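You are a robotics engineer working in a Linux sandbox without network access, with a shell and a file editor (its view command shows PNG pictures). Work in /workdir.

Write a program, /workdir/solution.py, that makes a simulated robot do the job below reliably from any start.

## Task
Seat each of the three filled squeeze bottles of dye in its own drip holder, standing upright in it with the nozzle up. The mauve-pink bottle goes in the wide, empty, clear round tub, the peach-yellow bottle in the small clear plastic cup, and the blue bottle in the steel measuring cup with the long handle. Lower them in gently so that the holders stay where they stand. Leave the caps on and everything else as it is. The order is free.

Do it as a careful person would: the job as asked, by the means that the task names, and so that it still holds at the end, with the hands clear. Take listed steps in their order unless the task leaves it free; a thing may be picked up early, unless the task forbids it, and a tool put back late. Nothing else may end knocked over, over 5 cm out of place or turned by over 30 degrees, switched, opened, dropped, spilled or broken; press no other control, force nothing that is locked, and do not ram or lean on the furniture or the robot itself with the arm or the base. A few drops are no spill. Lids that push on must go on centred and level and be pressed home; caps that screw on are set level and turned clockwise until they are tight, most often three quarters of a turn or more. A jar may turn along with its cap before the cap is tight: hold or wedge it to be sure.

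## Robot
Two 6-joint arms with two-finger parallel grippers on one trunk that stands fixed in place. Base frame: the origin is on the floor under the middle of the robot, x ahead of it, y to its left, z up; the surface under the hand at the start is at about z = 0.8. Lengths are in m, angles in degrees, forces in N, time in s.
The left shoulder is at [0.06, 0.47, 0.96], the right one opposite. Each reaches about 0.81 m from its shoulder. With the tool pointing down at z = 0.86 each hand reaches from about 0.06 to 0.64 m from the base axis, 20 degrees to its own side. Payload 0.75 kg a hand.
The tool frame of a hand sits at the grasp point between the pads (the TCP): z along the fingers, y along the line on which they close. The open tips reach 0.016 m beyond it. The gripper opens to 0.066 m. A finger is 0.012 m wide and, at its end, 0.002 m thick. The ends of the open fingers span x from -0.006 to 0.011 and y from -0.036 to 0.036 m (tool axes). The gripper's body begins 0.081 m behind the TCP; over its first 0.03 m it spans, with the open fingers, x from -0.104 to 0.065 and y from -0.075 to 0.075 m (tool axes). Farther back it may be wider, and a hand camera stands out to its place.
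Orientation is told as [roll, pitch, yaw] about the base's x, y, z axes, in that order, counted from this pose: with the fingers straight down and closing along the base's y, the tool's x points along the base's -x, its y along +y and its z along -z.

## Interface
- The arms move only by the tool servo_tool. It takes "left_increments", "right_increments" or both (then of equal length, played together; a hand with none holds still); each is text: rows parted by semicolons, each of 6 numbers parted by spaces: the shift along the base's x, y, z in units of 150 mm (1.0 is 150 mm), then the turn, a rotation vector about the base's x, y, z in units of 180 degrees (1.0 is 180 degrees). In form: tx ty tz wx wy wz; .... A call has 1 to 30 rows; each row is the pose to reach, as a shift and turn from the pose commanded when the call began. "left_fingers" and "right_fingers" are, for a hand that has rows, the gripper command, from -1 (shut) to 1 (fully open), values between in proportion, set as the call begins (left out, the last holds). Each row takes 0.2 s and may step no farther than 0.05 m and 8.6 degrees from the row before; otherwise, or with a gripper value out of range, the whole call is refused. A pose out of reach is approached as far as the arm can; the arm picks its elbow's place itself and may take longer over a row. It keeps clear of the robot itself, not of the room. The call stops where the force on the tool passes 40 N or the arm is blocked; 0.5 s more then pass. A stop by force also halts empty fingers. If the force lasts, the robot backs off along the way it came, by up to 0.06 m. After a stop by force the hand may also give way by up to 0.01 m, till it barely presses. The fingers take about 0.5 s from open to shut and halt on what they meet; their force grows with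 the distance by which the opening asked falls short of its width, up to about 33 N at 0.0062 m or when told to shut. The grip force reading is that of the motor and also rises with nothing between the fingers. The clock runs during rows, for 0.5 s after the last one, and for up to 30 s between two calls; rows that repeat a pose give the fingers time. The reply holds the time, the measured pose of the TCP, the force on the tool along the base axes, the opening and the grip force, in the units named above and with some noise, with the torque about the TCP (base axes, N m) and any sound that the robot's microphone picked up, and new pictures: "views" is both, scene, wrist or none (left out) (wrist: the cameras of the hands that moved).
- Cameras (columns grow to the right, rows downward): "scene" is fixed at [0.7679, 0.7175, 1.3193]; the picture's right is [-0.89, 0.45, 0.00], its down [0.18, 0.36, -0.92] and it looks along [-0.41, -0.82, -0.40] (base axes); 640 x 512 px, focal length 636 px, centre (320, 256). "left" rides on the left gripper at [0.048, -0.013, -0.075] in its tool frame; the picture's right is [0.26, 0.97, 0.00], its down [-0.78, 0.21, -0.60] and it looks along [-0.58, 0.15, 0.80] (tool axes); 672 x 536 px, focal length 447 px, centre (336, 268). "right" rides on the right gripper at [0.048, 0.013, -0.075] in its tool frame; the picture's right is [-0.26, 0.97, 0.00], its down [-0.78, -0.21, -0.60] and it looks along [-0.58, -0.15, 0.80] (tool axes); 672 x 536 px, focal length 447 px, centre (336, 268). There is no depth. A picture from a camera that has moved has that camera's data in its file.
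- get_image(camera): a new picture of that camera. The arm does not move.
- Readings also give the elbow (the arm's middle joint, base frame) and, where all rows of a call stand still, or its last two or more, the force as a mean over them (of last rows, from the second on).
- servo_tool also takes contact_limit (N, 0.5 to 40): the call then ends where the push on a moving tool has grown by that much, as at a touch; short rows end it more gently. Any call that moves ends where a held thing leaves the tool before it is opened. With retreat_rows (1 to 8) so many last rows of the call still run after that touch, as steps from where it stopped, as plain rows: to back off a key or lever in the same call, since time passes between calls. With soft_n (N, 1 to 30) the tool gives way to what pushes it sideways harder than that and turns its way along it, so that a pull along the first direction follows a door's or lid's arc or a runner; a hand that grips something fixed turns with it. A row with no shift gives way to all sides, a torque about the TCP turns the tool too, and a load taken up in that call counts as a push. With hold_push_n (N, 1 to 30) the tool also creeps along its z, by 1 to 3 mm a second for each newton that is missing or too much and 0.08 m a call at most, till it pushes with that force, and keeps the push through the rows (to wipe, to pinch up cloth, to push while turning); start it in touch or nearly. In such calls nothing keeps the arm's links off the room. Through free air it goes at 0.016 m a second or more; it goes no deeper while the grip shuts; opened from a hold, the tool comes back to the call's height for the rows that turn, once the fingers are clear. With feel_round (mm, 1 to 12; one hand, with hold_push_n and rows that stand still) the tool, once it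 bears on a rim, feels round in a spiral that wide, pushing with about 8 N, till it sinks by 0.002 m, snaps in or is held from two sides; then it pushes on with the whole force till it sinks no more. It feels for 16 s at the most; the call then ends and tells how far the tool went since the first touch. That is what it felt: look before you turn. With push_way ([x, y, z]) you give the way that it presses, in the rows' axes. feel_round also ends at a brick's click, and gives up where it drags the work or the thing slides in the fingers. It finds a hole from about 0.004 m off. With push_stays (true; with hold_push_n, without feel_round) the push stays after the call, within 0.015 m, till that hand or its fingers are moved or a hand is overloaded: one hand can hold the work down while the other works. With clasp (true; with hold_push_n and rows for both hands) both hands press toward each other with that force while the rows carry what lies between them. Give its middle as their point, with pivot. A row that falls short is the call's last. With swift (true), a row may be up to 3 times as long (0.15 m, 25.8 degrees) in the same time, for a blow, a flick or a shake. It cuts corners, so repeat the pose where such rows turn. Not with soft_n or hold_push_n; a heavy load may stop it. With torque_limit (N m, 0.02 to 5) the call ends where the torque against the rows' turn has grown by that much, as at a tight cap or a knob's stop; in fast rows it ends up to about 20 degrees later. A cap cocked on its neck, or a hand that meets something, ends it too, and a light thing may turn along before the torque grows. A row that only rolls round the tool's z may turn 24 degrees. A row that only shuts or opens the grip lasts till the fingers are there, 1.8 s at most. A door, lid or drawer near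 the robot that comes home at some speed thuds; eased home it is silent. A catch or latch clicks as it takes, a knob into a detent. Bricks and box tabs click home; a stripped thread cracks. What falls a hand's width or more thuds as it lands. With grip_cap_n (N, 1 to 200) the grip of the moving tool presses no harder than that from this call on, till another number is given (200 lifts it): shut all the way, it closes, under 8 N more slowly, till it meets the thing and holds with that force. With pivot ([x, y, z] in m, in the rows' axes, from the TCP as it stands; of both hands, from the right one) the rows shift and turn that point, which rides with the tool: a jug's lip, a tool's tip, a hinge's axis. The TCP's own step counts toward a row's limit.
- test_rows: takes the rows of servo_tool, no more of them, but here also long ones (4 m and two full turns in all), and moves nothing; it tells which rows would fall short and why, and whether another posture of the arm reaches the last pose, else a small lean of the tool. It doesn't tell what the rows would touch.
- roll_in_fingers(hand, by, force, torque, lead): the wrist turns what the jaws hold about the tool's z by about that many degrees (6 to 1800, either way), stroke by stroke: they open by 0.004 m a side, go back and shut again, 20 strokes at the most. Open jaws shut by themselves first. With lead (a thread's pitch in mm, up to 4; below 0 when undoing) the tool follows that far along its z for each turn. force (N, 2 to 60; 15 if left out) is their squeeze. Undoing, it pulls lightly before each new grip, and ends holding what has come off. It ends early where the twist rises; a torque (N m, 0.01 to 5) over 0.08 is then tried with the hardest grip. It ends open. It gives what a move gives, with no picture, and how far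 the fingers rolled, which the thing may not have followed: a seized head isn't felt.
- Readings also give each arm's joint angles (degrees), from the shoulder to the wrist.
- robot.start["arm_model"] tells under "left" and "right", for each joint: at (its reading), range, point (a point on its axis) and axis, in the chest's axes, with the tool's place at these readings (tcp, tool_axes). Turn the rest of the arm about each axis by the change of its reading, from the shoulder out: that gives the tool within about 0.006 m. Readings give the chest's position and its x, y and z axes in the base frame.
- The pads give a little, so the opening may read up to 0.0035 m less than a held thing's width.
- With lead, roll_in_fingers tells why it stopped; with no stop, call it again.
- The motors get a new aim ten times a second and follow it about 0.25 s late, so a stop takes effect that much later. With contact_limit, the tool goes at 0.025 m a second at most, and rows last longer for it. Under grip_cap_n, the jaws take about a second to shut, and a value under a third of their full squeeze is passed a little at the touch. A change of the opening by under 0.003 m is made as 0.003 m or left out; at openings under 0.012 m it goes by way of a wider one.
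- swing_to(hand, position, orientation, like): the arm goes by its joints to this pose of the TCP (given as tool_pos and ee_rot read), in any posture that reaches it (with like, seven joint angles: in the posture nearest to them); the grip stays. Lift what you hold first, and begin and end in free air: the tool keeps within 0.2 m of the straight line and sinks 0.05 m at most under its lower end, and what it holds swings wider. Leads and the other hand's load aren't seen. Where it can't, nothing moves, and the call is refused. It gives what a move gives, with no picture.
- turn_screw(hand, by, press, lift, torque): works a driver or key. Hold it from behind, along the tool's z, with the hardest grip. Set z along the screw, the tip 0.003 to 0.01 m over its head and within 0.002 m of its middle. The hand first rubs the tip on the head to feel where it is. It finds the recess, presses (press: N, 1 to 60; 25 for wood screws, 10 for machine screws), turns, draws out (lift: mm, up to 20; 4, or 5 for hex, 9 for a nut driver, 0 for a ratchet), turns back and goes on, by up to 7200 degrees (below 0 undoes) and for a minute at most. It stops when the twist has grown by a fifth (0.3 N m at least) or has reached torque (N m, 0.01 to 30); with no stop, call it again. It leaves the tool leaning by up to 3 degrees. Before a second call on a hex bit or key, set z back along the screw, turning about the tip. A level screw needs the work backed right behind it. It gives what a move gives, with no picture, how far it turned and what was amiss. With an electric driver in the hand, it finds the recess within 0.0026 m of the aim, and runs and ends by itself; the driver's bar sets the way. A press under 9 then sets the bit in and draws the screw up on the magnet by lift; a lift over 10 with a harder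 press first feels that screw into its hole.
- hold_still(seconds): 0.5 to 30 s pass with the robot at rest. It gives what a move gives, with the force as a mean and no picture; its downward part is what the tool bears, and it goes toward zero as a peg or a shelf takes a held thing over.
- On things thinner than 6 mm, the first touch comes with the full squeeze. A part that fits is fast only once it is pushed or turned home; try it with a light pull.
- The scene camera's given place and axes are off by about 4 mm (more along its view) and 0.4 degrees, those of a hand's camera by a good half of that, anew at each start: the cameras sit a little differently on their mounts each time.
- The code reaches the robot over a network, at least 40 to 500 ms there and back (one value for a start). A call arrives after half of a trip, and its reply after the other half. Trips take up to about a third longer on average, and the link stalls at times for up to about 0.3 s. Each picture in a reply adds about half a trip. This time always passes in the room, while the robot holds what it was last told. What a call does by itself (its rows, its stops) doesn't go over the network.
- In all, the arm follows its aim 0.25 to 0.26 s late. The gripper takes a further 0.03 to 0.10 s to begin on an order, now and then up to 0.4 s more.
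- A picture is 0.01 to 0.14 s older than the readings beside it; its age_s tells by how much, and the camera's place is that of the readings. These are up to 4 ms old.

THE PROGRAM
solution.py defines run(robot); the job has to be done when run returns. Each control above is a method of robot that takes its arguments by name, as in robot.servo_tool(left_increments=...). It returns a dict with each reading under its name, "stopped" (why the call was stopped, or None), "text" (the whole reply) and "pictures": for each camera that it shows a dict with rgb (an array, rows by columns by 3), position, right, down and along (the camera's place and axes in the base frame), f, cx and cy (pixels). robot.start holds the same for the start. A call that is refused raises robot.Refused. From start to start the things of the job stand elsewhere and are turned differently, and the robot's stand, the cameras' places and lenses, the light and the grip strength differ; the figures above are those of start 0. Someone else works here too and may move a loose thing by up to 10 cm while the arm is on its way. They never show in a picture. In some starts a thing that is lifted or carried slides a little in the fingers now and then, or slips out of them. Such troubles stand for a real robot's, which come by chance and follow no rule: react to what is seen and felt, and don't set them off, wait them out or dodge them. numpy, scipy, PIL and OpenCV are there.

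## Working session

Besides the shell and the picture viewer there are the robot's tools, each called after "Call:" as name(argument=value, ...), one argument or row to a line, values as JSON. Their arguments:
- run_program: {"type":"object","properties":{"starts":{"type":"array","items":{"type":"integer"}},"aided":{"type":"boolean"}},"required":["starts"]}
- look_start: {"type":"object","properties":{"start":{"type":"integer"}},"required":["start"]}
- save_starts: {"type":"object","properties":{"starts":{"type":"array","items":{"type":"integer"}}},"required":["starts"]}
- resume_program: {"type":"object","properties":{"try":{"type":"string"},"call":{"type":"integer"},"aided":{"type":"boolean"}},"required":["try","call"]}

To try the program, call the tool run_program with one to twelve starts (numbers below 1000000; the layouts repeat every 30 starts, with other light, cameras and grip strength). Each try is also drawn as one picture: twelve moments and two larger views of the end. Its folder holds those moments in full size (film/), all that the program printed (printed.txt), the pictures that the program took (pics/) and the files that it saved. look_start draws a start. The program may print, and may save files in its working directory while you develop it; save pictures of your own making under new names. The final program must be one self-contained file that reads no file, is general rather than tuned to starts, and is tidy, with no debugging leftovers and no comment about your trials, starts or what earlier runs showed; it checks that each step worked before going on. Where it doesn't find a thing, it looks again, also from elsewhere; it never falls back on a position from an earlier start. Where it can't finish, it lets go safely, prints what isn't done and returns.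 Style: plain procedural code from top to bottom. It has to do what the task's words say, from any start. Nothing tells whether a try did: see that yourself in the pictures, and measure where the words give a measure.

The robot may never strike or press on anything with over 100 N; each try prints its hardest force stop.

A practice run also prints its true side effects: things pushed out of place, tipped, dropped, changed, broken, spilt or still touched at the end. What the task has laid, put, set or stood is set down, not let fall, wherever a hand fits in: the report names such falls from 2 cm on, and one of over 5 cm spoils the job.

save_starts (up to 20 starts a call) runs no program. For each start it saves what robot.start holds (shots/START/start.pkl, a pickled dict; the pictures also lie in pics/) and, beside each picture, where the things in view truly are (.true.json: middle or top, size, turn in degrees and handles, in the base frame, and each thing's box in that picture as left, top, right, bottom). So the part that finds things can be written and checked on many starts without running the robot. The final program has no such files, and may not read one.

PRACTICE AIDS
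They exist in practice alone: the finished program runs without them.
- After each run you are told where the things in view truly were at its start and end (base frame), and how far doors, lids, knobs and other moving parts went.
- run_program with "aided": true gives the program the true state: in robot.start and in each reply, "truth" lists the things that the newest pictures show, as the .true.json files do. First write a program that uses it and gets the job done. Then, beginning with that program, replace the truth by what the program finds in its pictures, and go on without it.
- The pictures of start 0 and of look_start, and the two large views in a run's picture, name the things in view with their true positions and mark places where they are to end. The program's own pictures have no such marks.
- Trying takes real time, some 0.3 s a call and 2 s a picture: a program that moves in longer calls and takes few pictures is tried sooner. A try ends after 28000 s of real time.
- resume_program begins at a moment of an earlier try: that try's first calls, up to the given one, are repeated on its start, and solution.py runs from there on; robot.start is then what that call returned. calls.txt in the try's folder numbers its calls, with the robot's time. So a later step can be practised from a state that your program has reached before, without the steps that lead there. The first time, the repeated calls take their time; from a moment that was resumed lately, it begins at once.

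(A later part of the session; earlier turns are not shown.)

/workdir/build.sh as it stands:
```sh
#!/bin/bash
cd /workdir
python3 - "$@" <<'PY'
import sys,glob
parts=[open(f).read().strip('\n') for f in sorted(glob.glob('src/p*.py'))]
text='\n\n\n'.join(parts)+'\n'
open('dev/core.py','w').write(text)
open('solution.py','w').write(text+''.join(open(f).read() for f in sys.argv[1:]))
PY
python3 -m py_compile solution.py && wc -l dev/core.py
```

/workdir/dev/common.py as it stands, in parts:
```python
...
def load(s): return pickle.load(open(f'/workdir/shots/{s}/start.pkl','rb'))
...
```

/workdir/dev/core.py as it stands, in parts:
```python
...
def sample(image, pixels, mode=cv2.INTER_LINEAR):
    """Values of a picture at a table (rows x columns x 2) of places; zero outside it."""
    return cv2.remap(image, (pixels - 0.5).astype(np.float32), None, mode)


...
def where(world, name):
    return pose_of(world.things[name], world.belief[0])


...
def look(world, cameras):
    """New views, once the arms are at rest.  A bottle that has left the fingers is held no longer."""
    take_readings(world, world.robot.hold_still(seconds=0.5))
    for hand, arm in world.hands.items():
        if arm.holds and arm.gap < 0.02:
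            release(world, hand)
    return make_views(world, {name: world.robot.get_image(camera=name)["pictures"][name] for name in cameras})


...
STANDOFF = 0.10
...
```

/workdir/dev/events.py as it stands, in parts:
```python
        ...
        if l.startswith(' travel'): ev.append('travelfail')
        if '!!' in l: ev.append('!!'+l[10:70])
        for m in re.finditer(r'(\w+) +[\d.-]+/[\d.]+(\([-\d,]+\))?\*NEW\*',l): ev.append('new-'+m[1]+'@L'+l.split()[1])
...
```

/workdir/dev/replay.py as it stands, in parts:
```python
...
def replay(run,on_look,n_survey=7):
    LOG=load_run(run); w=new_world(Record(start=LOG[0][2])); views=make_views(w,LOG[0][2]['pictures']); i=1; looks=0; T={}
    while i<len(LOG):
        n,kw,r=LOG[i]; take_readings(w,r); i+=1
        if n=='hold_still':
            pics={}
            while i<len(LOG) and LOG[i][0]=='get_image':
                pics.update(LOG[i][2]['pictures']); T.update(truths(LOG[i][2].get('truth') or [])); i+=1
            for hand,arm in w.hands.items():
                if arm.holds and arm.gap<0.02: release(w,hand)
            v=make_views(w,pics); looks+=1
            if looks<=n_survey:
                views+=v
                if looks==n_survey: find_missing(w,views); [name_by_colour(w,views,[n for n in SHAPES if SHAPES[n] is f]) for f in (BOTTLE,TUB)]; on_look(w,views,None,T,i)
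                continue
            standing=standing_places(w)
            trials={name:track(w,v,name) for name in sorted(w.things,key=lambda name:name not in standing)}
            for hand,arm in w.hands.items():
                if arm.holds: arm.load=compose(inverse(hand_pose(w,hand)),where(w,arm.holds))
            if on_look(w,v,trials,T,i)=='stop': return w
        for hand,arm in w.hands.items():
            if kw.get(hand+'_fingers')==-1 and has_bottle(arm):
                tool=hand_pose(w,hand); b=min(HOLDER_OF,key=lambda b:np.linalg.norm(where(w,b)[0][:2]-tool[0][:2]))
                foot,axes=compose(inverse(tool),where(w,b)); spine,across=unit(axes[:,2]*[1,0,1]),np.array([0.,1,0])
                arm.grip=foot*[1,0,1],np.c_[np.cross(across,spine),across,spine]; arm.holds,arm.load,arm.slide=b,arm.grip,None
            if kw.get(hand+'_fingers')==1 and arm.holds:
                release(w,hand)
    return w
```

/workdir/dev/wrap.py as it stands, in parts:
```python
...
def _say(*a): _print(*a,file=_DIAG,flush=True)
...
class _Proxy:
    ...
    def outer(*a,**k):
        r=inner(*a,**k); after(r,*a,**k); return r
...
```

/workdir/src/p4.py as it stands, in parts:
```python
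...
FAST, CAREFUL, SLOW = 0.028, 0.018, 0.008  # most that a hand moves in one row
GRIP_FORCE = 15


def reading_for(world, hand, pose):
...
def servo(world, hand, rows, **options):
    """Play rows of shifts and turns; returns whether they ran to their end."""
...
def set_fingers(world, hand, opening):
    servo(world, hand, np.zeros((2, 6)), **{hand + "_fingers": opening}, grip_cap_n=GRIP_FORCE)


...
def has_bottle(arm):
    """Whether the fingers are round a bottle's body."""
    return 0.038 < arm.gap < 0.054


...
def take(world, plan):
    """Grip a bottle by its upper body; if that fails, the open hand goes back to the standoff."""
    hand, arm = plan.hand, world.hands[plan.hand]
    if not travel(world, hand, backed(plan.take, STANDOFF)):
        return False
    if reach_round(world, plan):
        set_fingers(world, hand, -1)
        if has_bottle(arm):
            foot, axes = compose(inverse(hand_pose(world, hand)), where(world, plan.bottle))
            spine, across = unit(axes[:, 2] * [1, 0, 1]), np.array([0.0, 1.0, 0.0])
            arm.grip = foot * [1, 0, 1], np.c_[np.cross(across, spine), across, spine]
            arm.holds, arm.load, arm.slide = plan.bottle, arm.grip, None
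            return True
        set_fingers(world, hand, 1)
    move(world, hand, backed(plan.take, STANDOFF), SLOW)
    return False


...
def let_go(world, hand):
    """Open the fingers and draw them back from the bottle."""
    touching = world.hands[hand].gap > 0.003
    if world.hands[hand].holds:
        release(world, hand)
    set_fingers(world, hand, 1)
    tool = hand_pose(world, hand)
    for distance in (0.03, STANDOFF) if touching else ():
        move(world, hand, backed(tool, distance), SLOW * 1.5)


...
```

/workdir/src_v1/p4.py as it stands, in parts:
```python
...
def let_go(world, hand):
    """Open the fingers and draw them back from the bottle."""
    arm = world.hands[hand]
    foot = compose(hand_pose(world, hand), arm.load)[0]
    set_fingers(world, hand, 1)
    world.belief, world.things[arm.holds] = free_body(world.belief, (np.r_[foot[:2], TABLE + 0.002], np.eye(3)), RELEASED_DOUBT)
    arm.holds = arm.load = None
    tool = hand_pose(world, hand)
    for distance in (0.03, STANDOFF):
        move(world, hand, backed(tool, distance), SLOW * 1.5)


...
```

```bash
cd /workdir && cat > dev/faults.py <<'E'


# ================= fault injection (development only)
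import random as _random
_R=_random.Random(); _F=Record(kind=None,k=0,at=[])
def _patch(name,outer):
    inner=globals()[name]; globals()[name]=lambda *a,**k: outer(inner,*a,**k)
def _with_carry(inner,w,plans):
    if _F.kind=='relay' and plans and plans[0].holder and _F.k==0: return None
    r=inner(w,plans)
    if _F.kind=='relay' and r: _F.k=1
    return r
def _confirmed(inner,t):
    if _F.kind=='lost':
        _F.k+=1
        if _F.k in _F.at: _say('   FAULT unconfirmed',_F.k); return False
    return inner(t)
def _find(inner,w,views):
    inner(w,views)
    if _F.kind=='survey' and _F.k==0:
        _F.k=1; n=_R.choice(list(w.things)); del w.things[n]; _say('   FAULT dropped',n)
def _lower(inner,w,h,ho):
    if _F.kind=='spot' and _F.k<5:
        _F.k+=1; _say('   FAULT lower refused'); return False
    return inner(w,h,ho)
def _put(inner,w,h,spot):
    return inner(w,h,where(w,'steel cup')[0] if _F.kind=='spot' else spot)
def _servo(inner,w,h,rows,**k):
    if _F.kind=='stop' and not k and len(rows)>1 and _R.random()<0.08:
        inner(w,h,rows[:len(rows)//2]); _say('   FAULT stop at call',_S.n); return False
    return inner(w,h,rows,**k)
for _n,_o in (('with_carry',_with_carry),('confirmed',_confirmed),('find_missing',_find),('lower',_lower),('put_down',_put),('servo',_servo)): _patch(_n,_o)
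_run2=run
def run(robot):
    p=[t for t in robot.start['truth'] if t['name']=='yellow dye bottle'][0]['centre']
    kinds={327:'relay',391:'lost',320:'survey',392:'spot',400:'stop',325:'relay',442:'lost',500:'survey',416:'spot',393:'stop',344:'stop',439:'lost'}
    _F.kind=kinds[min(kinds,key=lambda k:abs(k-1000*p[0]))]; _F.at=_R.sample(range(1,26),3); _say('FAULT kind',_F.kind,_F.at)
    _run2(robot)
E
./build.sh dev/wrap.py dev/faults.py; sed -i "s|        if '!!' in l:|        if 'FAULT' in l: ev.append('<'+l.strip()[6:].replace(' at call ','@')+'>')\n        if '!!' in l:|; s|l\[10:70\]|l[10:15]+('slip' if 'held thing' in l else l[15:90])|" dev/events.py
```

```text
1321 dev/core.py
```

Call:
run_program(
  starts=[90,91,92,93,94,95,96,97,98,99],
  aided=true,
)

```text
start 90: the program ran to its end; ended at 411 s after 269 calls; force stops 0; side effects: none; picture: runs/012_start90/film.png
truly, at the start (base frame, m): yellow dye bottle middle [0.327, -0.079, 0.885], turned -119.0 degrees; clear mixing cup middle [0.56, -0.264, 0.84], turned -92.0 degrees; fuchsia dye bottle middle [0.367, 0.14, 0.885], turned -95.0 degrees; clean dye tub middle [0.571, 0.232, 0.846], turned 16.0 degrees; turquoise dye bottle middle [0.276, 0.17, 0.885], turned 30.0 degrees; measuring cup middle [0.643, -0.064, 0.826], turned -69.0 degrees; red nozzle tip middle [0.276, 0.17, 1.003], turned 30.0 degrees; red nozzle tip middle [0.367, 0.14, 1.003], turned -95.0 degrees; red nozzle tip middle [0.327, -0.079, 1.003], turned -119.0 degrees; nozzle cap middle [0.276, 0.17, 0.982], turned 30.0 degrees; nozzle cap middle [0.367, 0.14, 0.982], turned -95.0 degrees; nozzle cap middle [0.327, -0.079, 0.982], turned -119.0 degrees; round dye tub middle [0.396, -0.401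, 0.846], turned -80.0 degrees; pink cloth bundle middle [0.396, -0.402, 0.834]
truly, at the end (base frame, m): yellow dye bottle middle [0.561, -0.262, 0.889], turned -137.0 degrees; clear mixing cup middle [0.56, -0.262, 0.84], turned -93.0 degrees; fuchsia dye bottle middle [0.572, 0.23, 0.889], turned -93.0 degrees; clean dye tub middle [0.571, 0.232, 0.846], turned 16.0 degrees; turquoise dye bottle middle [0.628, -0.023, 0.889], turned 11.0 degrees; measuring cup middle [0.643, -0.064, 0.826], turned -69.0 degrees; red nozzle tip middle [0.561, -0.262, 1.007], turned -137.0 degrees; round dye tub middle [0.396, -0.401, 0.846], turned -80.0 degrees; nozzle cap middle [0.561, -0.262, 0.986], turned -137.0 degrees; pink cloth bundle middle [0.396, -0.402, 0.834]; red nozzle tip middle [0.572, 0.23, 1.006], turned -93.0 degrees; nozzle cap middle [0.572, 0.23, 0.985], turned -93.0 degrees; square dye tub middle [0.581, -0.404, 0.838], turned -86.0 degrees; red cloth bundle middle [0.581, -0.405, 0.827]

start 91: the program ran to its end; ended at 635 s after 406 calls; force stops 0; side effects: none; picture: runs/012_start91/film.png
truly, at the start (base frame, m): yellow dye bottle middle [0.391, -0.317, 0.885], turned 169.0 degrees; clear mixing cup middle [0.528, -0.219, 0.84], turned 68.0 degrees; fuchsia dye bottle middle [0.488, 0.142, 0.885], turned 101.0 degrees; clean dye tub middle [0.542, 0.305, 0.846], turned 27.0 degrees; turquoise dye bottle middle [0.411, 0.068, 0.885], turned 100.0 degrees; measuring cup middle [0.413, -0.06, 0.826], turned -168.0 degrees; red nozzle tip middle [0.411, 0.068, 1.003], turned 100.0 degrees; nozzle cap middle [0.411, 0.068, 0.982], turned 100.0 degrees; red nozzle tip middle [0.488, 0.142, 1.003], turned 101.0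 degrees; red nozzle tip middle [0.391, -0.317, 1.003], turned 169.0 degrees; nozzle cap middle [0.488, 0.142, 0.982], turned 101.0 degrees; nozzle cap middle [0.391, -0.317, 0.982], turned 169.0 degrees; round dye tub middle [0.396, -0.451, 0.846], turned -80.0 degrees; pink cloth bundle middle [0.396, -0.452, 0.834]
truly, at the end (base frame, m): yellow dye bottle middle [0.529, -0.219, 0.889], turned 158.0 degrees; clear mixing cup middle [0.529, -0.219, 0.84], turned 68.0 degrees; fuchsia dye bottle middle [0.541, 0.304, 0.889], turned 109.0 degrees; clean dye tub middle [0.542, 0.305, 0.846], turned 27.0 degrees; turquoise dye bottle middle [0.455, -0.052, 0.889], turned 85.0 degrees; measuring cup middle [0.413, -0.059, 0.826], turned -168.0 degrees; red nozzle tip middle [0.541, 0.304, 1.006], turned 109.0 degrees; nozzle cap middle [0.541, 0.304, 0.985], turned 109.0 degrees; red nozzle tip middle [0.529, -0.219, 1.007], turned 158.0 degrees; round dye tub middle [0.396, -0.451, 0.846], turned -80.0 degrees; pink cloth bundle middle [0.396, -0.452, 0.834]; nozzle cap middle [0.529, -0.219, 0.986], turned 158.0 degrees; red nozzle tip middle [0.455, -0.052, 1.007], turned 85.0 degrees; square dye tub middle [0.581, -0.454, 0.838], turned -86.0 degrees; red cloth bundle middle [0.581, -0.454, 0.827]

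start 92: the program ran to its end; ended at 404 s after 238 calls; force stops 0; side effects: none; picture: runs/012_start92/film.png
truly, at the start (base frame, m): yellow dye bottle middle [0.32, -0.071, 0.885], turned 24.0 degrees; clear mixing cup middle [0.589, -0.256, 0.84], turned -2.0 degrees; fuchsia dye bottle middle [0.337, 0.144, 0.885], turned 75.0 degrees; clean dye tub middle [0.543, 0.174, 0.846], turned 91.0 degrees; turquoise dye bottle middle [0.303, 0.064, 0.885], turned 56.0 degrees; measuring cup middle [0.588, -0.007, 0.826], turned -103.0 degrees; red nozzle tip middle [0.337, 0.144, 1.003], turned 75.0 degrees; nozzle cap middle [0.337, 0.144, 0.982], turned 75.0 degrees; red nozzle tip middle [0.303, 0.064, 1.003], turned 56.0 degrees; red nozzle tip middle [0.32, -0.071, 1.003], turned 24.0 degrees; nozzle cap middle [0.303, 0.064, 0.982], turned 56.0 degrees; nozzle cap middle [0.32, -0.071, 0.982], turned 24.0 degrees; round dye tub middle [0.396, -0.401, 0.846], turned -80.0 degrees; pink cloth bundle middle [0.396, -0.402, 0.834]
truly, at the end (base frame, m): yellow dye bottle middle [0.59, -0.255, 0.889], turned 5.0 degrees; clear mixing cup middle [0.59, -0.256, 0.84], turned -2.0 degrees; fuchsia dye bottle middle [0.543, 0.171, 0.889], turned 108.0 degrees; clean dye tub middle [0.543, 0.174, 0.846], turned 91.0 degrees; turquoise dye bottle middle [0.6, 0.031, 0.889], turned 54.0 degrees; measuring cup middle [0.588, -0.007, 0.826], turned -103.0 degrees; round dye tub middle [0.396, -0.401, 0.846], turned -80.0 degrees; pink cloth bundle middle [0.396, -0.402, 0.834]; red nozzle tip middle [0.59, -0.256, 1.007], turned 5.0 degrees; nozzle cap middle [0.59, -0.255, 0.986], turned 5.0 degrees; red nozzle tip middle [0.543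, 0.171, 1.006], turned 108.0 degrees; nozzle cap middle [0.543, 0.171, 0.985], turned 108.0 degrees; square dye tub middle [0.581, -0.404, 0.838], turned -86.0 degrees; red cloth bundle middle [0.581, -0.404, 0.827]

start 93: the program ran to its end; ended at 589 s after 388 calls; force stops 0; side effects: none; picture: runs/012_start93/film.png
truly, at the start (base frame, m): yellow dye bottle middle [0.392, -0.229, 0.885], turned -13.0 degrees; clear mixing cup middle [0.577, -0.237, 0.84], turned -131.0 degrees; fuchsia dye bottle middle [0.348, 0.31, 0.885], turned -10.0 degrees; clean dye tub middle [0.624, 0.312, 0.846], turned -84.0 degrees; turquoise dye bottle middle [0.369, -0.022, 0.885], turned -70.0 degrees; measuring cup middle [0.568, 0.04, 0.826], turned 140.0 degrees; red nozzle tip middle [0.348, 0.31, 1.003], turned -10.0 degrees; red nozzle tip middle [0.369, -0.022, 1.003], turned -70.0 degrees; red nozzle tip middle [0.392, -0.229, 1.003], turned -13.0 degrees; nozzle cap middle [0.348, 0.31, 0.982], turned -10.0 degrees; nozzle cap middle [0.369, -0.022, 0.982], turned -70.0 degrees; nozzle cap middle [0.392, -0.229, 0.982], turned -13.0 degrees; round dye tub middle [0.446, -0.401, 0.846], turned -80.0 degrees; pink cloth bundle middle [0.446, -0.402, 0.834]
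truly, at the end (base frame, m): yellow dye bottle middle [0.578, -0.236, 0.889], turned -5.0 degrees; clear mixing cup middle [0.578, -0.236, 0.84], turned -131.0 degrees; fuchsia dye bottle middle [0.623, 0.312, 0.889], turned -18.0 degrees; clean dye tub middle [0.624, 0.312, 0.846], turned -84.0 degrees; turquoise dye bottle middle [0.602, 0.01, 0.889], turned -28.0 degrees; measuring cup middle [0.568, 0.04, 0.826], turned 140.0 degrees; red nozzle tip middle [0.578, -0.236, 1.007], turned -5.0 degrees; round dye tub middle [0.446, -0.401, 0.846], turned -80.0 degrees; pink cloth bundle middle [0.446, -0.402, 0.834]; red nozzle tip middle [0.623, 0.312, 1.006], turned -18.0 degrees; nozzle cap middle [0.578, -0.236, 0.986], turned -5.0 degrees; nozzle cap middle [0.623, 0.312, 0.985], turned -18.0 degrees

start 94: the program ran to its end; ended at 369 s after 251 calls; force stops 0; side effects: none; picture: runs/012_start94/film.png
truly, at the start (base frame, m): yellow dye bottle middle [0.4, -0.351, 0.885], turned 169.0 degrees; clear mixing cup middle [0.541, -0.358, 0.84], turned -85.0 degrees; fuchsia dye bottle middle [0.275, 0.046, 0.885], turned -150.0 degrees; clean dye tub middle [0.539, 0.181, 0.846], turned -1.0 degrees; turquoise dye bottle middle [0.307, -0.091, 0.885], turned 89.0 degrees; measuring cup middle [0.549, -0.141, 0.826], turned 35.0 degrees; nozzle cap middle [0.4, -0.351, 0.982], turned 169.0 degrees; round dye tub middle [0.396, -0.501, 0.846], turned -80.0 degrees; pink cloth bundle middle [0.396, -0.502, 0.834]; square dye tub middle [0.581, -0.504, 0.838], turned -86.0 degrees; red cloth bundle middle [0.581, -0.505, 0.827]; red nozzle tip middle [0.307, -0.091, 1.003], turned 89.0 degrees; nozzle cap middle [0.307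, -0.091, 0.982], turned 89.0 degrees; red nozzle tip middle [0.275, 0.046, 1.003], turned -150.0 degrees
truly, at the end (base frame, m): yellow dye bottle middle [0.542, -0.358, 0.889], turned -177.0 degrees; clear mixing cup middle [0.542, -0.358, 0.84], turned -84.0 degrees; fuchsia dye bottle middle [0.541, 0.179, 0.889], turned -133.0 degrees; clean dye tub middle [0.539, 0.181, 0.846], turned -1.0 degrees; turquoise dye bottle middle [0.516, -0.162, 0.889], turned 87.0 degrees; measuring cup middle [0.549, -0.141, 0.826], turned 35.0 degrees; red nozzle tip middle [0.542, -0.358, 1.007], turned -177.0 degrees; nozzle cap middle [0.542, -0.358, 0.986], turned -177.0 degrees; round dye tub middle [0.396, -0.501, 0.846], turned -80.0 degrees; pink cloth bundle middle [0.396, -0.502, 0.834]; red nozzle tip middle [0.516, -0.162, 1.007], turned 87.0 degrees; red nozzle tip middle [0.541, 0.179, 1.006], turned -133.0 degrees; nozzle cap middle [0.516, -0.162, 0.986], turned 87.0 degrees; nozzle cap middle [0.541, 0.179, 0.985], turned -133.0 degrees

start 95: the program ran to its end; ended at 460 s after 286 calls; force stops 0; side effects: none; picture: runs/012_start95/film.png
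truly, at the start (base frame, m): yellow dye bottle middle [0.325, -0.245, 0.885], turned 12.0 degrees; clear mixing cup middle [0.421, -0.15, 0.84], turned 8.0 degrees; fuchsia dye bottle middle [0.481, 0.336, 0.885], turned -55.0 degrees; clean dye tub middle [0.526, 0.158, 0.846], turned 101.0 degrees; turquoise dye bottle middle [0.331, 0.168, 0.885], turned 139.0 degrees; measuring cup middle [0.576, -0.044, 0.826], turned 28.0 degrees; red nozzle tip middle [0.331, 0.168, 1.003], turned 139.0 degrees; nozzle cap middle [0.331, 0.168, 0.982], turned 139.0 degrees; red nozzle tip middle [0.328, -0.245, 1.003], turned 12.0 degrees; nozzle cap middle [0.327, -0.245, 0.982], turned 12.0 degrees; red nozzle tip middle [0.481, 0.336, 1.003], turned -55.0 degrees; nozzle cap middle [0.481, 0.336, 0.982], turned -55.0 degrees; round dye tub middle [0.446, -0.401, 0.846], turned -80.0 degrees; pink cloth bundle middle [0.446, -0.402, 0.834]
truly, at the end (base frame, m): yellow dye bottle middle [0.422, -0.147, 0.889], turned 29.0 degrees; clear mixing cup middle [0.422, -0.148, 0.84], turned 9.0 degrees; fuchsia dye bottle middle [0.528, 0.156, 0.889], turned -139.0 degrees; clean dye tub middle [0.525, 0.158, 0.846], turned 101.0 degrees; turquoise dye bottle middle [0.542, -0.063, 0.889], turned 129.0 degrees; measuring cup middle [0.576, -0.044, 0.826], turned 28.0 degrees; red nozzle tip middle [0.422, -0.147, 1.007], turned 29.0 degrees; nozzle cap middle [0.422, -0.147, 0.986], turned 29.0 degrees; round dye tub middle [0.446, -0.401, 0.846], turned -80.0 degrees; pink cloth bundle middle [0.446, -0.402, 0.834]; red nozzle tip middle [0.528, 0.156, 1.006], turned -139.0 degrees; nozzle cap middle [0.528, 0.156, 0.985], turned -139.0 degrees

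start 96: the program ran to its end; ended at 639 s after 420 calls; force stops 0; side effects: bottle fuchsia/tip came off; picture: runs/012_start96/film.png
truly, at the start (base frame, m): yellow dye bottle middle [0.442, -0.139, 0.885], turned 149.0 degrees; clear mixing cup middle [0.579, -0.284, 0.84], turned 21.0 degrees; fuchsia dye bottle middle [0.35, 0.243, 0.885], turned 111.0 degrees; clean dye tub middle [0.615, 0.271, 0.846], turned -3.0 degrees; turquoise dye bottle middle [0.527, 0.074, 0.885], turned 68.0 degrees; measuring cup middle [0.687, -0.119, 0.826], turned -63.0 degrees; red nozzle tip middle [0.35, 0.243, 1.003], turned 111.0 degrees; nozzle cap middle [0.35, 0.243, 0.982], turned 111.0 degrees; red nozzle tip middle [0.442, -0.139, 1.003], turned 149.0 degrees; nozzle cap middle [0.442, -0.139, 0.982], turned 149.0 degrees; red nozzle tip middle [0.527, 0.074, 1.003], turned 68.0 degrees; nozzle cap middle [0.527, 0.074, 0.982], turned 68.0 degrees
truly, at the end (base frame, m): yellow dye bottle middle [0.579, -0.283, 0.889], turned 110.0 degrees; clear mixing cup middle [0.579, -0.283, 0.84], turned 21.0 degrees; fuchsia dye bottle middle [0.616, 0.269, 0.889], turned 91.0 degrees; clean dye tub middle [0.615, 0.271, 0.846], turned -3.0 degrees; turquoise dye bottle middle [0.67, -0.081, 0.889], turned 42.0 degrees; measuring cup middle [0.687, -0.119, 0.826], turned -63.0 degrees; red nozzle tip middle [0.579, -0.283, 1.007], turned 110.0 degrees; nozzle cap middle [0.579, -0.283, 0.986], turned 110.0 degrees; round dye tub middle [0.446, -0.451, 0.846], turned -80.0 degrees; pink cloth bundle middle [0.446, -0.452, 0.834]; red nozzle tip middle [0.615, 0.27, 1.006], turned 98.0 degrees; nozzle cap middle [0.616, 0.269, 0.985],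 turned 91.0 degrees

start 97: the program ran to its end; ended at 451 s after 287 calls; force stops 0; side effects: none; picture: runs/012_start97/film.png
truly, at the start (base frame, m): yellow dye bottle middle [0.5, -0.348, 0.885], turned 86.0 degrees; clear mixing cup middle [0.597, -0.287, 0.84], turned -73.0 degrees; fuchsia dye bottle middle [0.45, 0.145, 0.885], turned 81.0 degrees; clean dye tub middle [0.578, 0.144, 0.846], turned -11.0 degrees; turquoise dye bottle middle [0.376, -0.031, 0.885], turned 78.0 degrees; measuring cup middle [0.549, -0.097, 0.826], turned 28.0 degrees; red nozzle tip middle [0.376, -0.031, 1.003], turned 78.0 degrees; nozzle cap middle [0.376, -0.031, 0.982], turned 78.0 degrees; red nozzle tip middle [0.45, 0.145, 1.003], turned 81.0 degrees; nozzle cap middle [0.45, 0.145, 0.982], turned 81.0 degrees; round dye tub middle [0.396, -0.501, 0.846], turned -80.0 degrees; pink cloth bundle middle [0.396, -0.502, 0.834]; teaspoon middle [0.61, -0.76, 0.807], turned -5.0 degrees
truly, at the end (base frame, m): yellow dye bottle middle [0.599, -0.286, 0.889], turned 109.0 degrees; clear mixing cup middle [0.599, -0.287, 0.84], turned -73.0 degrees; fuchsia dye bottle middle [0.58, 0.145, 0.889], turned 72.0 degrees; clean dye tub middle [0.578, 0.144, 0.846], turned -11.0 degrees; turquoise dye bottle middle [0.515, -0.114, 0.889], turned 65.0 degrees; measuring cup middle [0.549, -0.097, 0.826], turned 28.0 degrees; round dye tub middle [0.396, -0.501, 0.846], turned -80.0 degrees; red nozzle tip middle [0.599, -0.286, 1.007], turned 109.0 degrees; pink cloth bundle middle [0.396, -0.502, 0.834]; nozzle cap middle [0.599, -0.286, 0.986], turned 109.0 degrees; red nozzle tip middle [0.515, -0.114, 1.007], turned 65.0 degrees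; nozzle cap middle [0.515, -0.114, 0.986], turned 65.0 degrees; red nozzle tip middle [0.58, 0.145, 1.006], turned 72.0 degrees; nozzle cap middle [0.58, 0.145, 0.985], turned 72.0 degrees

start 98: the program ran to its end; ended at 500 s after 305 calls; force stops 0; side effects: none; picture: runs/012_start98/film.png
truly, at the start (base frame, m): yellow dye bottle middle [0.416, -0.309, 0.885], turned -69.0 degrees; clear mixing cup middle [0.584, -0.311, 0.84], turned 33.0 degrees; fuchsia dye bottle middle [0.473, 0.246, 0.885], turned -92.0 degrees; clean dye tub middle [0.544, 0.082, 0.846], turned 18.0 degrees; turquoise dye bottle middle [0.376, -0.17, 0.885], turned -153.0 degrees; measuring cup middle [0.59, -0.137, 0.826], turned -154.0 degrees; red nozzle tip middle [0.376, -0.17, 1.003], turned -153.0 degrees; nozzle cap middle [0.376, -0.17, 0.982], turned -153.0 degrees; red nozzle tip middle [0.416, -0.309, 1.003], turned -69.0 degrees; nozzle cap middle [0.416, -0.309, 0.982], turned -69.0 degrees; red nozzle tip middle [0.473, 0.246, 1.003], turned -92.0 degrees; nozzle cap middle [0.473, 0.246, 0.982], turned -92.0 degrees; round dye tub middle [0.396, -0.501, 0.846], turned -80.0 degrees; pink cloth bundle middle [0.396, -0.502, 0.834]
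truly, at the end (base frame, m): yellow dye bottle middle [0.586, -0.311, 0.889], turned -47.0 degrees; clear mixing cup middle [0.586, -0.311, 0.84], turned 33.0 degrees; fuchsia dye bottle middle [0.546, 0.079, 0.889], turned -126.0 degrees; clean dye tub middle [0.544, 0.082, 0.846], turned 18.0 degrees; turquoise dye bottle middle [0.607, -0.068, 0.889], turned -125.0 degrees; measuring cup middle [0.564, -0.08, 0.826], turned -162.0 degrees; red nozzle tip middle [0.586, -0.311, 1.007], turned -47.0 degrees; round dye tub middle [0.396, -0.501, 0.846], turned -80.0 degrees; nozzle cap middle [0.586, -0.311, 0.986], turned -47.0 degrees; pink cloth bundle middle [0.396, -0.502, 0.834]

start 99: the program ran to its end; ended at 424 s after 292 calls; force stops 0; side effects: none; picture: runs/012_start99/film.png
truly, at the start (base frame, m): yellow dye bottle middle [0.393, -0.185, 0.885], turned -96.0 degrees; clear mixing cup middle [0.445, -0.313, 0.84], turned 90.0 degrees; fuchsia dye bottle middle [0.381, 0.261, 0.885], turned 77.0 degrees; clean dye tub middle [0.435, 0.117, 0.846], turned 27.0 degrees; turquoise dye bottle middle [0.382, -0.033, 0.885], turned 91.0 degrees; measuring cup middle [0.59, -0.1, 0.826], turned 84.0 degrees; red nozzle tip middle [0.393, -0.185, 1.003], turned -96.0 degrees; red nozzle tip middle [0.382, -0.033, 1.003], turned 91.0 degrees; nozzle cap middle [0.393, -0.185, 0.982], turned -96.0 degrees; nozzle cap middle [0.382, -0.033, 0.982], turned 91.0 degrees; red nozzle tip middle [0.381, 0.261, 1.003], turned 77.0 degrees; nozzle cap middle [0.381, 0.261, 0.982], turned 77.0 degrees; round dye tub middle [0.396, -0.451, 0.846], turned -80.0 degrees; pink cloth bundle middle [0.396, -0.452, 0.834]
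truly, at the end (base frame, m): yellow dye bottle middle [0.446, -0.311, 0.889], turned -108.0 degrees; clear mixing cup middle [0.445, -0.312, 0.84], turned 90.0 degrees; fuchsia dye bottle middle [0.499, 0.104, 0.889], turned 93.0 degrees; clean dye tub middle [0.497, 0.105, 0.846], turned 28.0 degrees; turquoise dye bottle middle [0.588, -0.142, 0.889], turned 85.0 degrees; measuring cup middle [0.59, -0.1, 0.826], turned 84.0 degrees; red nozzle tip middle [0.446, -0.311, 1.007], turned -108.0 degrees; nozzle cap middle [0.446, -0.311, 0.986], turned -108.0 degrees; round dye tub middle [0.396, -0.451, 0.846], turned -80.0 degrees; pink cloth bundle middle [0.396, -0.452, 0.834]; red nozzle tip middle [0.499, 0.104, 1.006], turned 93.0 degrees; nozzle cap middle [0.499, 0.104, 0.985], turned 93.0 degrees; red nozzle tip middle [0.588, -0.142, 1.007], turned 85.0 degrees
```

```bash
cd /workdir && python3 dev/events.py 012 | cut -c1-420; python3 - <<'E'
import pickle,numpy as np
L=pickle.load(open('runs/012_start96/calls.pkl','rb')); last=None
for i,(n,kw,r) in enumerate(L):
    T=r.get('truth') or []
    b=[t for t in T if t['name']=='fuchsia dye bottle']
    if not b: continue
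    b=b[0]; tips=[t for t in T if t['name']=='red nozzle tip' and np.hypot(*(np.array(t['centre'])-b['centre'])[:2])<0.04]
    if not tips: continue
    t=tips[0]; key=(round(t['centre'][2]-b['centre'][2],3),round(((t['yaw']-b['yaw'])+180)%360-180))
    if last is None or abs(key[0]-last[0])>0.0015 or abs(key[1]-last[1])>1: print(i,n,key,b['centre'],b.get('tilt'),r.get('left_tool_pos'),r.get('left_finger_gap'),r.get('stopped')); last=key
E
```

```text
start90 <kind relay [1, 15, 21]> S7 |y:L45 PUTDOWN |y:R45 |b:R20 |m:L45 | off 4 tilt 1 calls 269 clock 410.9 cpu 55
start91 <kind lost [11, 19, 16]> S7 |y:R45 |b:R35 <unconfirmed 11> lower@111 seat@111 PUTDOWN S7 |b:L45 <unconfirmed 16> lower@190 seat@190 PUTDOWN S7 |b:R35 <unconfirmed 19> take@253 S7 |b:R35 |m:L45 | off 3 tilt 1 calls 406 clock 634.8 cpu 75
start92 <kind survey [8, 1, 7]> <dropped empty tub> S7 |m:L45 |y:R45 |b:L25 | off 3 tilt 2 calls 238 clock 403.8 cpu 42
start93 <kind spot [25, 20, 5]> S7 |m:L45 carry@43 seat@43 carry@43 PUTDOWN |m:L45 !! 94 sslip carry@97 seat@97 PUTDOWN new-mauve@L14 |m:L45 <lower refused> <lower refused> <lower refused> <lower refused> <lower refused> seat@163 carry@163 carry@163 carry@163 carry@163 PUTDOWN |m:L45 |y:R45 |b:L25 | off 3 tilt 1 calls 388 clock 589.0 cpu 72
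start94 <kind stop [9, 14, 22]> <stop@2> <stop@3> travelfail <stop@13> <stop@20> S7 |m:L45 <stop@30> take@31 |m:L45 <stop@81> <stop@95> |y:R45 |b:R45 <stop@174> <stop@175> take@175 |b:R45 <stop@194> <stop@200> carry@203 | off 4 tilt 1 calls 251 clock 368.3 cpu 48
start95 <kind relay [11, 9, 21]> S7 |b:L45 PUTDOWN |b:R45 |m:L45 |y:R45 | off 3 tilt 2 calls 286 clock 459.9 cpu 52
start96 <kind lost [5, 25, 15]> S7 |m:L45 !! 39 sslip carry@42 seat@42 PUTDOWN |m:L45 <unconfirmed 5> take@64 S7 |m:L40 |y:R45 <unconfirmed 15> lower@174 seat@174 PUTDOWN S7 |y:R45 |b:R25 <unconfirmed 25> take@297 S7 |b:R25 !! 338 slip carry@341 seat@341 PUTDOWN |b:R25 | off 3 tilt 1 calls 420 clock 638.6 cpu 79
start97 <kind survey [16, 20, 4]> <dropped yellow bottle> S7 |m:L45 |y:R45 |b:R45 !! 194 slip carry@197 seat@197 PUTDOWN |b:R45 | off 3 tilt 1 calls 287 clock 450.3 cpu 62
start98 <kind spot [14, 21, 17]> S7 |m:L45 <lower refused> <lower refused> <lower refused> <lower refused> <lower refused> seat@78 carry@78 carry@78 PUTDOWN new-steel@L16 |m:L30 |b:R35 |y:R45 | off 4 tilt 1 calls 305 clock 499.2 cpu 50
start99 <kind stop [3, 25, 11]> <stop@6> <stop@10> <stop@14> S7 |m:L45 new-empty@L3 carry@41 <stop@57> lower@57 <stop@78> lower@78 <stop@83> carry@86 |y:R45 <stop@149> take@150 |y:R45 <stop@167> |b:R45 <stop@243> carry@246 | off 2 tilt 0 calls 292 clock 424.1 cpu 47
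0 start (0.118, 0) [0.35, 0.243, 0.885] 0 [0.3159, 0.1612, 1.0891] 0.066 None
43 servo_tool (0.117, 7) [0.345, 0.245, 0.885] 0 [0.343, 0.2348, 0.9845] 0.066 None
```

```bash
cd /workdir && cat > dev/slipcalls.py <<'E'
import pickle,sys,numpy as np
L=pickle.load(open(f'/workdir/runs/{sys.argv[1]}/calls.pkl','rb')); h=sys.argv[2]
for i in range(int(sys.argv[3]),int(sys.argv[4])):
    n,kw,r=L[i]
    if h+'_tool_pos' not in r: continue
    p=r[h+'_tool_pos']; T=[t for t in r.get('truth') or [] if np.hypot(t['centre'][0]-p[0],t['centre'][1]-p[1])<0.05]
    print(i,n[:5],{k:v for k,v in kw.items() if 'incr' not in k},[k[:5]+str(v.count(';')+1) for k,v in kw.items() if 'incr' in k],'t',r.get('clock'),p,'gap',r[h+'_finger_gap'],r[h+'_finger_force'],r[h+'_force'],[(t['name'][:3],t['centre'],t['yaw'],t.get('tilt')) for t in T if 'cap' not in t['name']],(r.get('stopped') or '')[:20])
E
python3 dev/slipcalls.py 012_start96 left 34 46; python3 dev/slipcalls.py 012_start96 right 337 343;  python3 dev/slipcalls.py 011_start40 left 41 47; python3 dev/slipcalls.py 010_start42 right 165 171
```

```text
34 servo {'left_fingers': -1, 'grip_cap_n': 15} ['left_2'] t 75.8 [0.3404, 0.2325, 0.9122] gap 0.045 12.7 [1.2, 0.1, 7.1] [('fuc', [0.351, 0.243, 0.885], 110.0, 0), ('red', [0.352, 0.243, 1.003], 110.0, 0)] 
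35 servo {} ['right29'] t 82.4 [0.3402, 0.232, 0.9121] gap 0.045 12.1 [0.0, -0.1, 5.9] [('fuc', [0.351, 0.242, 0.885], 111.0, 0), ('red', [0.351, 0.242, 1.003], 111.0, 0)] 
36 hold_ {'seconds': 0.5} [] t 83.4 [0.3402, 0.232, 0.9121] gap 0.045 12.6 [-0.9, -0.4, 4.8] [('fuc', [0.351, 0.242, 0.885], 111.0, 0), ('red', [0.351, 0.242, 1.003], 111.0, 0)] 
39 servo {} ['left_11'] t 86.7 [0.343, 0.235, 0.9844] gap 0.0136 0.1 [0.1, 1.1, 0.2] [('fuc', [0.344, 0.245, 0.885], 101.0, 1), ('red', [0.347, 0.245, 1.003], 101.0, 1)] stopped in row 8 (le
40 hold_ {'seconds': 0.5} [] t 87.8 [0.343, 0.2351, 0.9843] gap 0.0047 32.6 [1.2, 0.7, -0.2] [('fuc', [0.347, 0.245, 0.886], 101.0, 2), ('red', [0.351, 0.245, 1.003], 101.0, 2)] 
43 servo {'left_fingers': 1, 'grip_cap_n': 15} ['left_2'] t 89.6 [0.343, 0.2348, 0.9845] gap 0.066 0.0 [3.8, -1.1, 0.1] [('fuc', [0.345, 0.245, 0.885], 101.0, 0), ('red', [0.344, 0.245, 1.002], 108.0, 7)] 
44 servo {} ['left_4'] t 90.9 [0.3477, 0.2553, 0.9958] gap 0.066 0.0 [1.9, -1.7, -9.6] [('fuc', [0.345, 0.245, 0.885], 101.0, 0), ('red', [0.344, 0.245, 1.002], 108.0, 7)] 
45 servo {} ['left_11'] t 93.7 [0.3593, 0.3044, 1.0569] gap 0.066 0.1 [1.4, -1.5, -8.1] [] 
338 servo {} ['right11'] t 528.6 [0.5419, 0.076, 0.9921] gap 0.0133 0.0 [4.8, 8.0, 1.5] [('tur', [0.531, 0.073, 0.885], 62.0, 0), ('red', [0.531, 0.073, 1.003], 62.0, 0)] stopped in row 9 (ri
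339 hold_ {'seconds': 0.5} [] t 529.6 [0.5421, 0.075, 0.9913] gap 0.005 12.6 [-1.8, -2.0, -0.1] [('tur', [0.53, 0.073, 0.885], 61.0, 1), ('red', [0.53, 0.074, 1.003], 62.0, 1)] 
342 servo {'right_fingers': 1, 'grip_cap_n': 15} ['right2'] t 531.7 [0.5426, 0.0748, 0.9919] gap 0.0657 0.1 [7.0, 9.6, 2.8] [('tur', [0.531, 0.073, 0.885], 61.0, 0), ('red', [0.531, 0.073, 1.003], 61.0, 0)] 
42 servo {} ['left_11'] t 91.0 [0.4777, 0.2242, 1.0045] gap 0.0204 0.2 [0.3, 0.1, 0.4] [('fuc', [0.47, 0.224, 0.886], -153.0, 2), ('red', [0.473, 0.225, 1.003], -153.0, 2)] stopped in row 8 (le
43 hold_ {'seconds': 0.5} [] t 92.1 [0.4777, 0.2242, 1.0044] gap 0.0091 17.1 [3.0, -0.1, 1.5] [('fuc', [0.472, 0.225, 0.886], -153.0, 3), ('red', [0.478, 0.227, 1.003], -153.0, 3)] 
46 servo {'left_fingers': 1, 'grip_cap_n': 15} ['left_2'] t 94.1 [0.4772, 0.2242, 1.0046] gap 0.066 0.0 [-6.5, 0.7, -2.9] [('fuc', [0.467, 0.224, 0.885], -153.0, 0), ('red', [0.467, 0.224, 1.003], -153.0, 0)] 
166 servo {} ['right12'] t 313.1 [0.5512, -0.0318, 1.0185] gap 0.0099 3.3 [-5.0, -9.5, -0.1] [('tur', [0.567, -0.056, 0.885], 3.0, 1), ('red', [0.567, -0.054, 1.003], 3.0, 1)] stopped in row 11 (r
167 hold_ {'seconds': 0.5} [] t 314.5 [0.5512, -0.0318, 1.0185] gap 0.0099 14.8 [-4.7, -8.6, -0.3] [('tur', [0.567, -0.056, 0.885], 3.0, 1), ('red', [0.567, -0.054, 1.003], 3.0, 1)] 
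170 servo {'right_fingers': 1, 'grip_cap_n': 15} ['right2'] t 317.7 [0.5512, -0.0317, 1.0186] gap 0.066 0.1 [-2.8, -6.8, -0.4] [('tur', [0.567, -0.058, 0.885], 3.0, 0), ('red', [0.567, -0.058, 1.003], 3.0, 0)] 
```

```bash
cd /workdir && python3 - <<'E'
s=open('src/p4.py').read()
s=s.replace("GRIP_FORCE = 15\n","""GRIP_FORCE = 15
OPEN, SHUT = 0.066, 0.036  # shut fingers stay wider than a cap, so that they spare the nozzle of a bottle that slips
""")
s=s.replace("""    servo(world, hand, np.zeros((2, 6)), **{hand + "_fingers": opening}, grip_cap_n=GRIP_FORCE)""",
"""    servo(world, hand, np.zeros((2, 6)), **{hand + "_fingers": 2 * opening / OPEN - 1}, grip_cap_n=GRIP_FORCE)""")
s=s.replace("return 0.038 < arm.gap < 0.054","return SHUT + 0.004 < arm.gap < 0.054")
s=s.replace("set_fingers(world, hand, -1)","set_fingers(world, hand, SHUT)").replace("set_fingers(world, hand, 1)","set_fingers(world, hand, OPEN)")
s=s.replace("""    touching = world.hands[hand].gap > 0.003
""","").replace("for distance in (0.03, STANDOFF) if touching else ():","for distance in (0.03, STANDOFF):")
open('src/p4.py','w').write(s)
s=open('src/p2.py').read()
s=s.replace("if arm.holds and arm.gap < 0.02:","if arm.holds and not has_bottle(arm):")
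open('src/p2.py','w').write(s)
s=open('dev/replay.py').read()
s=s.replace("kw.get(hand+'_fingers')==-1","kw.get(hand+'_fingers',1)<0.5").replace("arm.holds and arm.gap<0.02","arm.holds and not has_bottle(arm)")
open('dev/replay.py','w').write(s)
E
./build.sh dev/wrap.py; awk 'length>120' dev/core.py
```

```text
1321 dev/core.py
```

Call:
run_program(
  starts=[96,63,97,33],
  aided=true,
)

```text
start 96: the program ran to its end; ended at 473 s after 327 calls; force stops 0; side effects: none; picture: runs/013_start96/film.png
truly, at the start (base frame, m): yellow dye bottle middle [0.442, -0.139, 0.885], turned 149.0 degrees; clear mixing cup middle [0.579, -0.284, 0.84], turned 21.0 degrees; fuchsia dye bottle middle [0.35, 0.243, 0.885], turned 111.0 degrees; clean dye tub middle [0.615, 0.271, 0.846], turned -3.0 degrees; turquoise dye bottle middle [0.527, 0.074, 0.885], turned 68.0 degrees; measuring cup middle [0.687, -0.119, 0.826], turned -63.0 degrees; red nozzle tip middle [0.35, 0.243, 1.003], turned 111.0 degrees; nozzle cap middle [0.35, 0.243, 0.982], turned 111.0 degrees; red nozzle tip middle [0.442, -0.139, 1.003], turned 149.0 degrees; nozzle cap middle [0.442, -0.139, 0.982], turned 149.0 degrees; red nozzle tip middle [0.527, 0.074, 1.003], turned 68.0 degrees; nozzle cap middle [0.527, 0.074, 0.982], turned 68.0 degrees
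truly, at the end (base frame, m): yellow dye bottle middle [0.58, -0.285, 0.889], turned 122.0 degrees; clear mixing cup middle [0.581, -0.284, 0.84], turned 20.0 degrees; fuchsia dye bottle middle [0.615, 0.27, 0.889], turned 154.0 degrees; clean dye tub middle [0.615, 0.271, 0.846], turned -2.0 degrees; turquoise dye bottle middle [0.669, -0.082, 0.889], turned 47.0 degrees; measuring cup middle [0.687, -0.119, 0.826], turned -63.0 degrees; red nozzle tip middle [0.58, -0.285, 1.007], turned 122.0 degrees; round dye tub middle [0.446, -0.451, 0.846], turned -80.0 degrees; nozzle cap middle [0.58, -0.285, 0.986], turned 122.0 degrees; pink cloth bundle middle [0.446, -0.452, 0.834]; red nozzle tip middle [0.615, 0.27, 1.006], turned 154.0 degrees; nozzle cap middle [0.615, 0.27, 0.985], turned 154.0 degrees

start 63: the program ran to its end; ended at 412 s after 246 calls; force stops 0; side effects: none; picture: runs/013_start63/film.png
truly, at the start (base frame, m): yellow dye bottle middle [0.392, -0.229, 0.885], turned -13.0 degrees; clear mixing cup middle [0.577, -0.237, 0.84], turned -131.0 degrees; fuchsia dye bottle middle [0.348, 0.31, 0.885], turned -10.0 degrees; clean dye tub middle [0.624, 0.312, 0.846], turned -84.0 degrees; turquoise dye bottle middle [0.369, -0.022, 0.885], turned -70.0 degrees; measuring cup middle [0.568, 0.04, 0.826], turned 140.0 degrees; red nozzle tip middle [0.369, -0.022, 1.003], turned -70.0 degrees; nozzle cap middle [0.369, -0.022, 0.982], turned -70.0 degrees; red nozzle tip middle [0.392, -0.229, 1.003], turned -13.0 degrees; red nozzle tip middle [0.348, 0.31, 1.003], turned -10.0 degrees; nozzle cap middle [0.392, -0.229, 0.982], turned -13.0 degrees; nozzle cap middle [0.348, 0.31, 0.982], turned -10.0 degrees
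truly, at the end (base frame, m): yellow dye bottle middle [0.577, -0.235, 0.889], turned -14.0 degrees; clear mixing cup middle [0.577, -0.235, 0.84], turned -131.0 degrees; fuchsia dye bottle middle [0.625, 0.313, 0.889], turned -17.0 degrees; clean dye tub middle [0.624, 0.312, 0.846], turned -84.0 degrees; turquoise dye bottle middle [0.601, 0.01, 0.889], turned -29.0 degrees; measuring cup middle [0.568, 0.04, 0.826], turned 140.0 degrees; red nozzle tip middle [0.577, -0.235, 1.007], turned -14.0 degrees; round dye tub middle [0.446, -0.401, 0.846], turned -80.0 degrees; pink cloth bundle middle [0.446, -0.402, 0.834]; nozzle cap middle [0.577, -0.235, 0.986], turned -14.0 degrees; red nozzle tip middle [0.625, 0.313, 1.006], turned -17.0 degrees; nozzle cap middle [0.625, 0.313, 0.985], turned -17.0 degrees

start 97: the program ran to its end; ended at 413 s after 264 calls; force stops 0; side effects: none; picture: runs/013_start97/film.png
truly, at the start (base frame, m): yellow dye bottle middle [0.5, -0.348, 0.885], turned 86.0 degrees; clear mixing cup middle [0.597, -0.287, 0.84], turned -73.0 degrees; fuchsia dye bottle middle [0.45, 0.145, 0.885], turned 81.0 degrees; clean dye tub middle [0.578, 0.144, 0.846], turned -11.0 degrees; turquoise dye bottle middle [0.376, -0.031, 0.885], turned 78.0 degrees; measuring cup middle [0.549, -0.097, 0.826], turned 28.0 degrees; red nozzle tip middle [0.376, -0.031, 1.003], turned 78.0 degrees; nozzle cap middle [0.376, -0.031, 0.982], turned 78.0 degrees; red nozzle tip middle [0.45, 0.145, 1.003], turned 81.0 degrees; nozzle cap middle [0.45, 0.145, 0.982], turned 81.0 degrees; round dye tub middle [0.396, -0.501, 0.846], turned -80.0 degrees; pink cloth bundle middle [0.396, -0.502, 0.834]; teaspoon middle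 [0.61, -0.76, 0.807], turned -5.0 degrees
truly, at the end (base frame, m): yellow dye bottle middle [0.599, -0.287, 0.889], turned 116.0 degrees; clear mixing cup middle [0.598, -0.287, 0.84], turned -73.0 degrees; fuchsia dye bottle middle [0.58, 0.143, 0.889], turned 70.0 degrees; clean dye tub middle [0.578, 0.144, 0.846], turned -11.0 degrees; turquoise dye bottle middle [0.513, -0.113, 0.889], turned 13.0 degrees; measuring cup middle [0.549, -0.097, 0.826], turned 28.0 degrees; round dye tub middle [0.396, -0.501, 0.846], turned -80.0 degrees; red nozzle tip middle [0.599, -0.287, 1.007], turned 116.0 degrees; pink cloth bundle middle [0.396, -0.502, 0.834]; nozzle cap middle [0.599, -0.287, 0.986], turned 116.0 degrees; red nozzle tip middle [0.513, -0.113, 1.007], turned 13.0 degrees; nozzle cap middle [0.513, -0.113, 0.986], turned 13.0 degrees; red nozzle tip middle [0.58, 0.143, 1.006], turned 70.0 degrees; nozzle cap middle [0.58, 0.143, 0.985], turned 70.0 degrees

start 33: the program ran to its end; ended at 319 s after 215 calls; force stops 0; side effects: none; picture: runs/013_start33/film.png
truly, at the start (base frame, m): yellow dye bottle middle [0.392, -0.229, 0.885], turned -13.0 degrees; clear mixing cup middle [0.577, -0.237, 0.84], turned -131.0 degrees; fuchsia dye bottle middle [0.348, 0.31, 0.885], turned -10.0 degrees; clean dye tub middle [0.624, 0.312, 0.846], turned -84.0 degrees; turquoise dye bottle middle [0.369, -0.022, 0.885], turned -70.0 degrees; measuring cup middle [0.568, 0.04, 0.826], turned 140.0 degrees; red nozzle tip middle [0.369, -0.022, 1.003], turned -70.0 degrees; nozzle cap middle [0.369, -0.022, 0.982], turned -70.0 degrees; red nozzle tip middle [0.348, 0.31, 1.003], turned -10.0 degrees; red nozzle tip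 middle [0.392, -0.229, 1.003], turned -13.0 degrees; nozzle cap middle [0.348, 0.31, 0.982], turned -10.0 degrees; nozzle cap middle [0.392, -0.229, 0.982], turned -13.0 degrees; round dye tub middle [0.446, -0.401, 0.846], turned -80.0 degrees; pink cloth bundle middle [0.446, -0.402, 0.834]
truly, at the end (base frame, m): yellow dye bottle middle [0.578, -0.236, 0.889], turned -5.0 degrees; clear mixing cup middle [0.578, -0.236, 0.84], turned -131.0 degrees; fuchsia dye bottle middle [0.626, 0.312, 0.889], turned -79.0 degrees; clean dye tub middle [0.624, 0.312, 0.846], turned -84.0 degrees; turquoise dye bottle middle [0.6, 0.012, 0.889], turned -78.0 degrees; measuring cup middle [0.568, 0.04, 0.826], turned 140.0 degrees; round dye tub middle [0.446, -0.401, 0.846], turned -80.0 degrees; red nozzle tip middle [0.578, -0.236, 1.007], turned -5.0 degrees; pink cloth bundle middle [0.446, -0.402, 0.834]; red nozzle tip middle [0.626, 0.312, 1.006], turned -79.0 degrees; nozzle cap middle [0.578, -0.236, 0.986], turned -5.0 degrees; nozzle cap middle [0.626, 0.312, 0.985], turned -79.0 degrees
```

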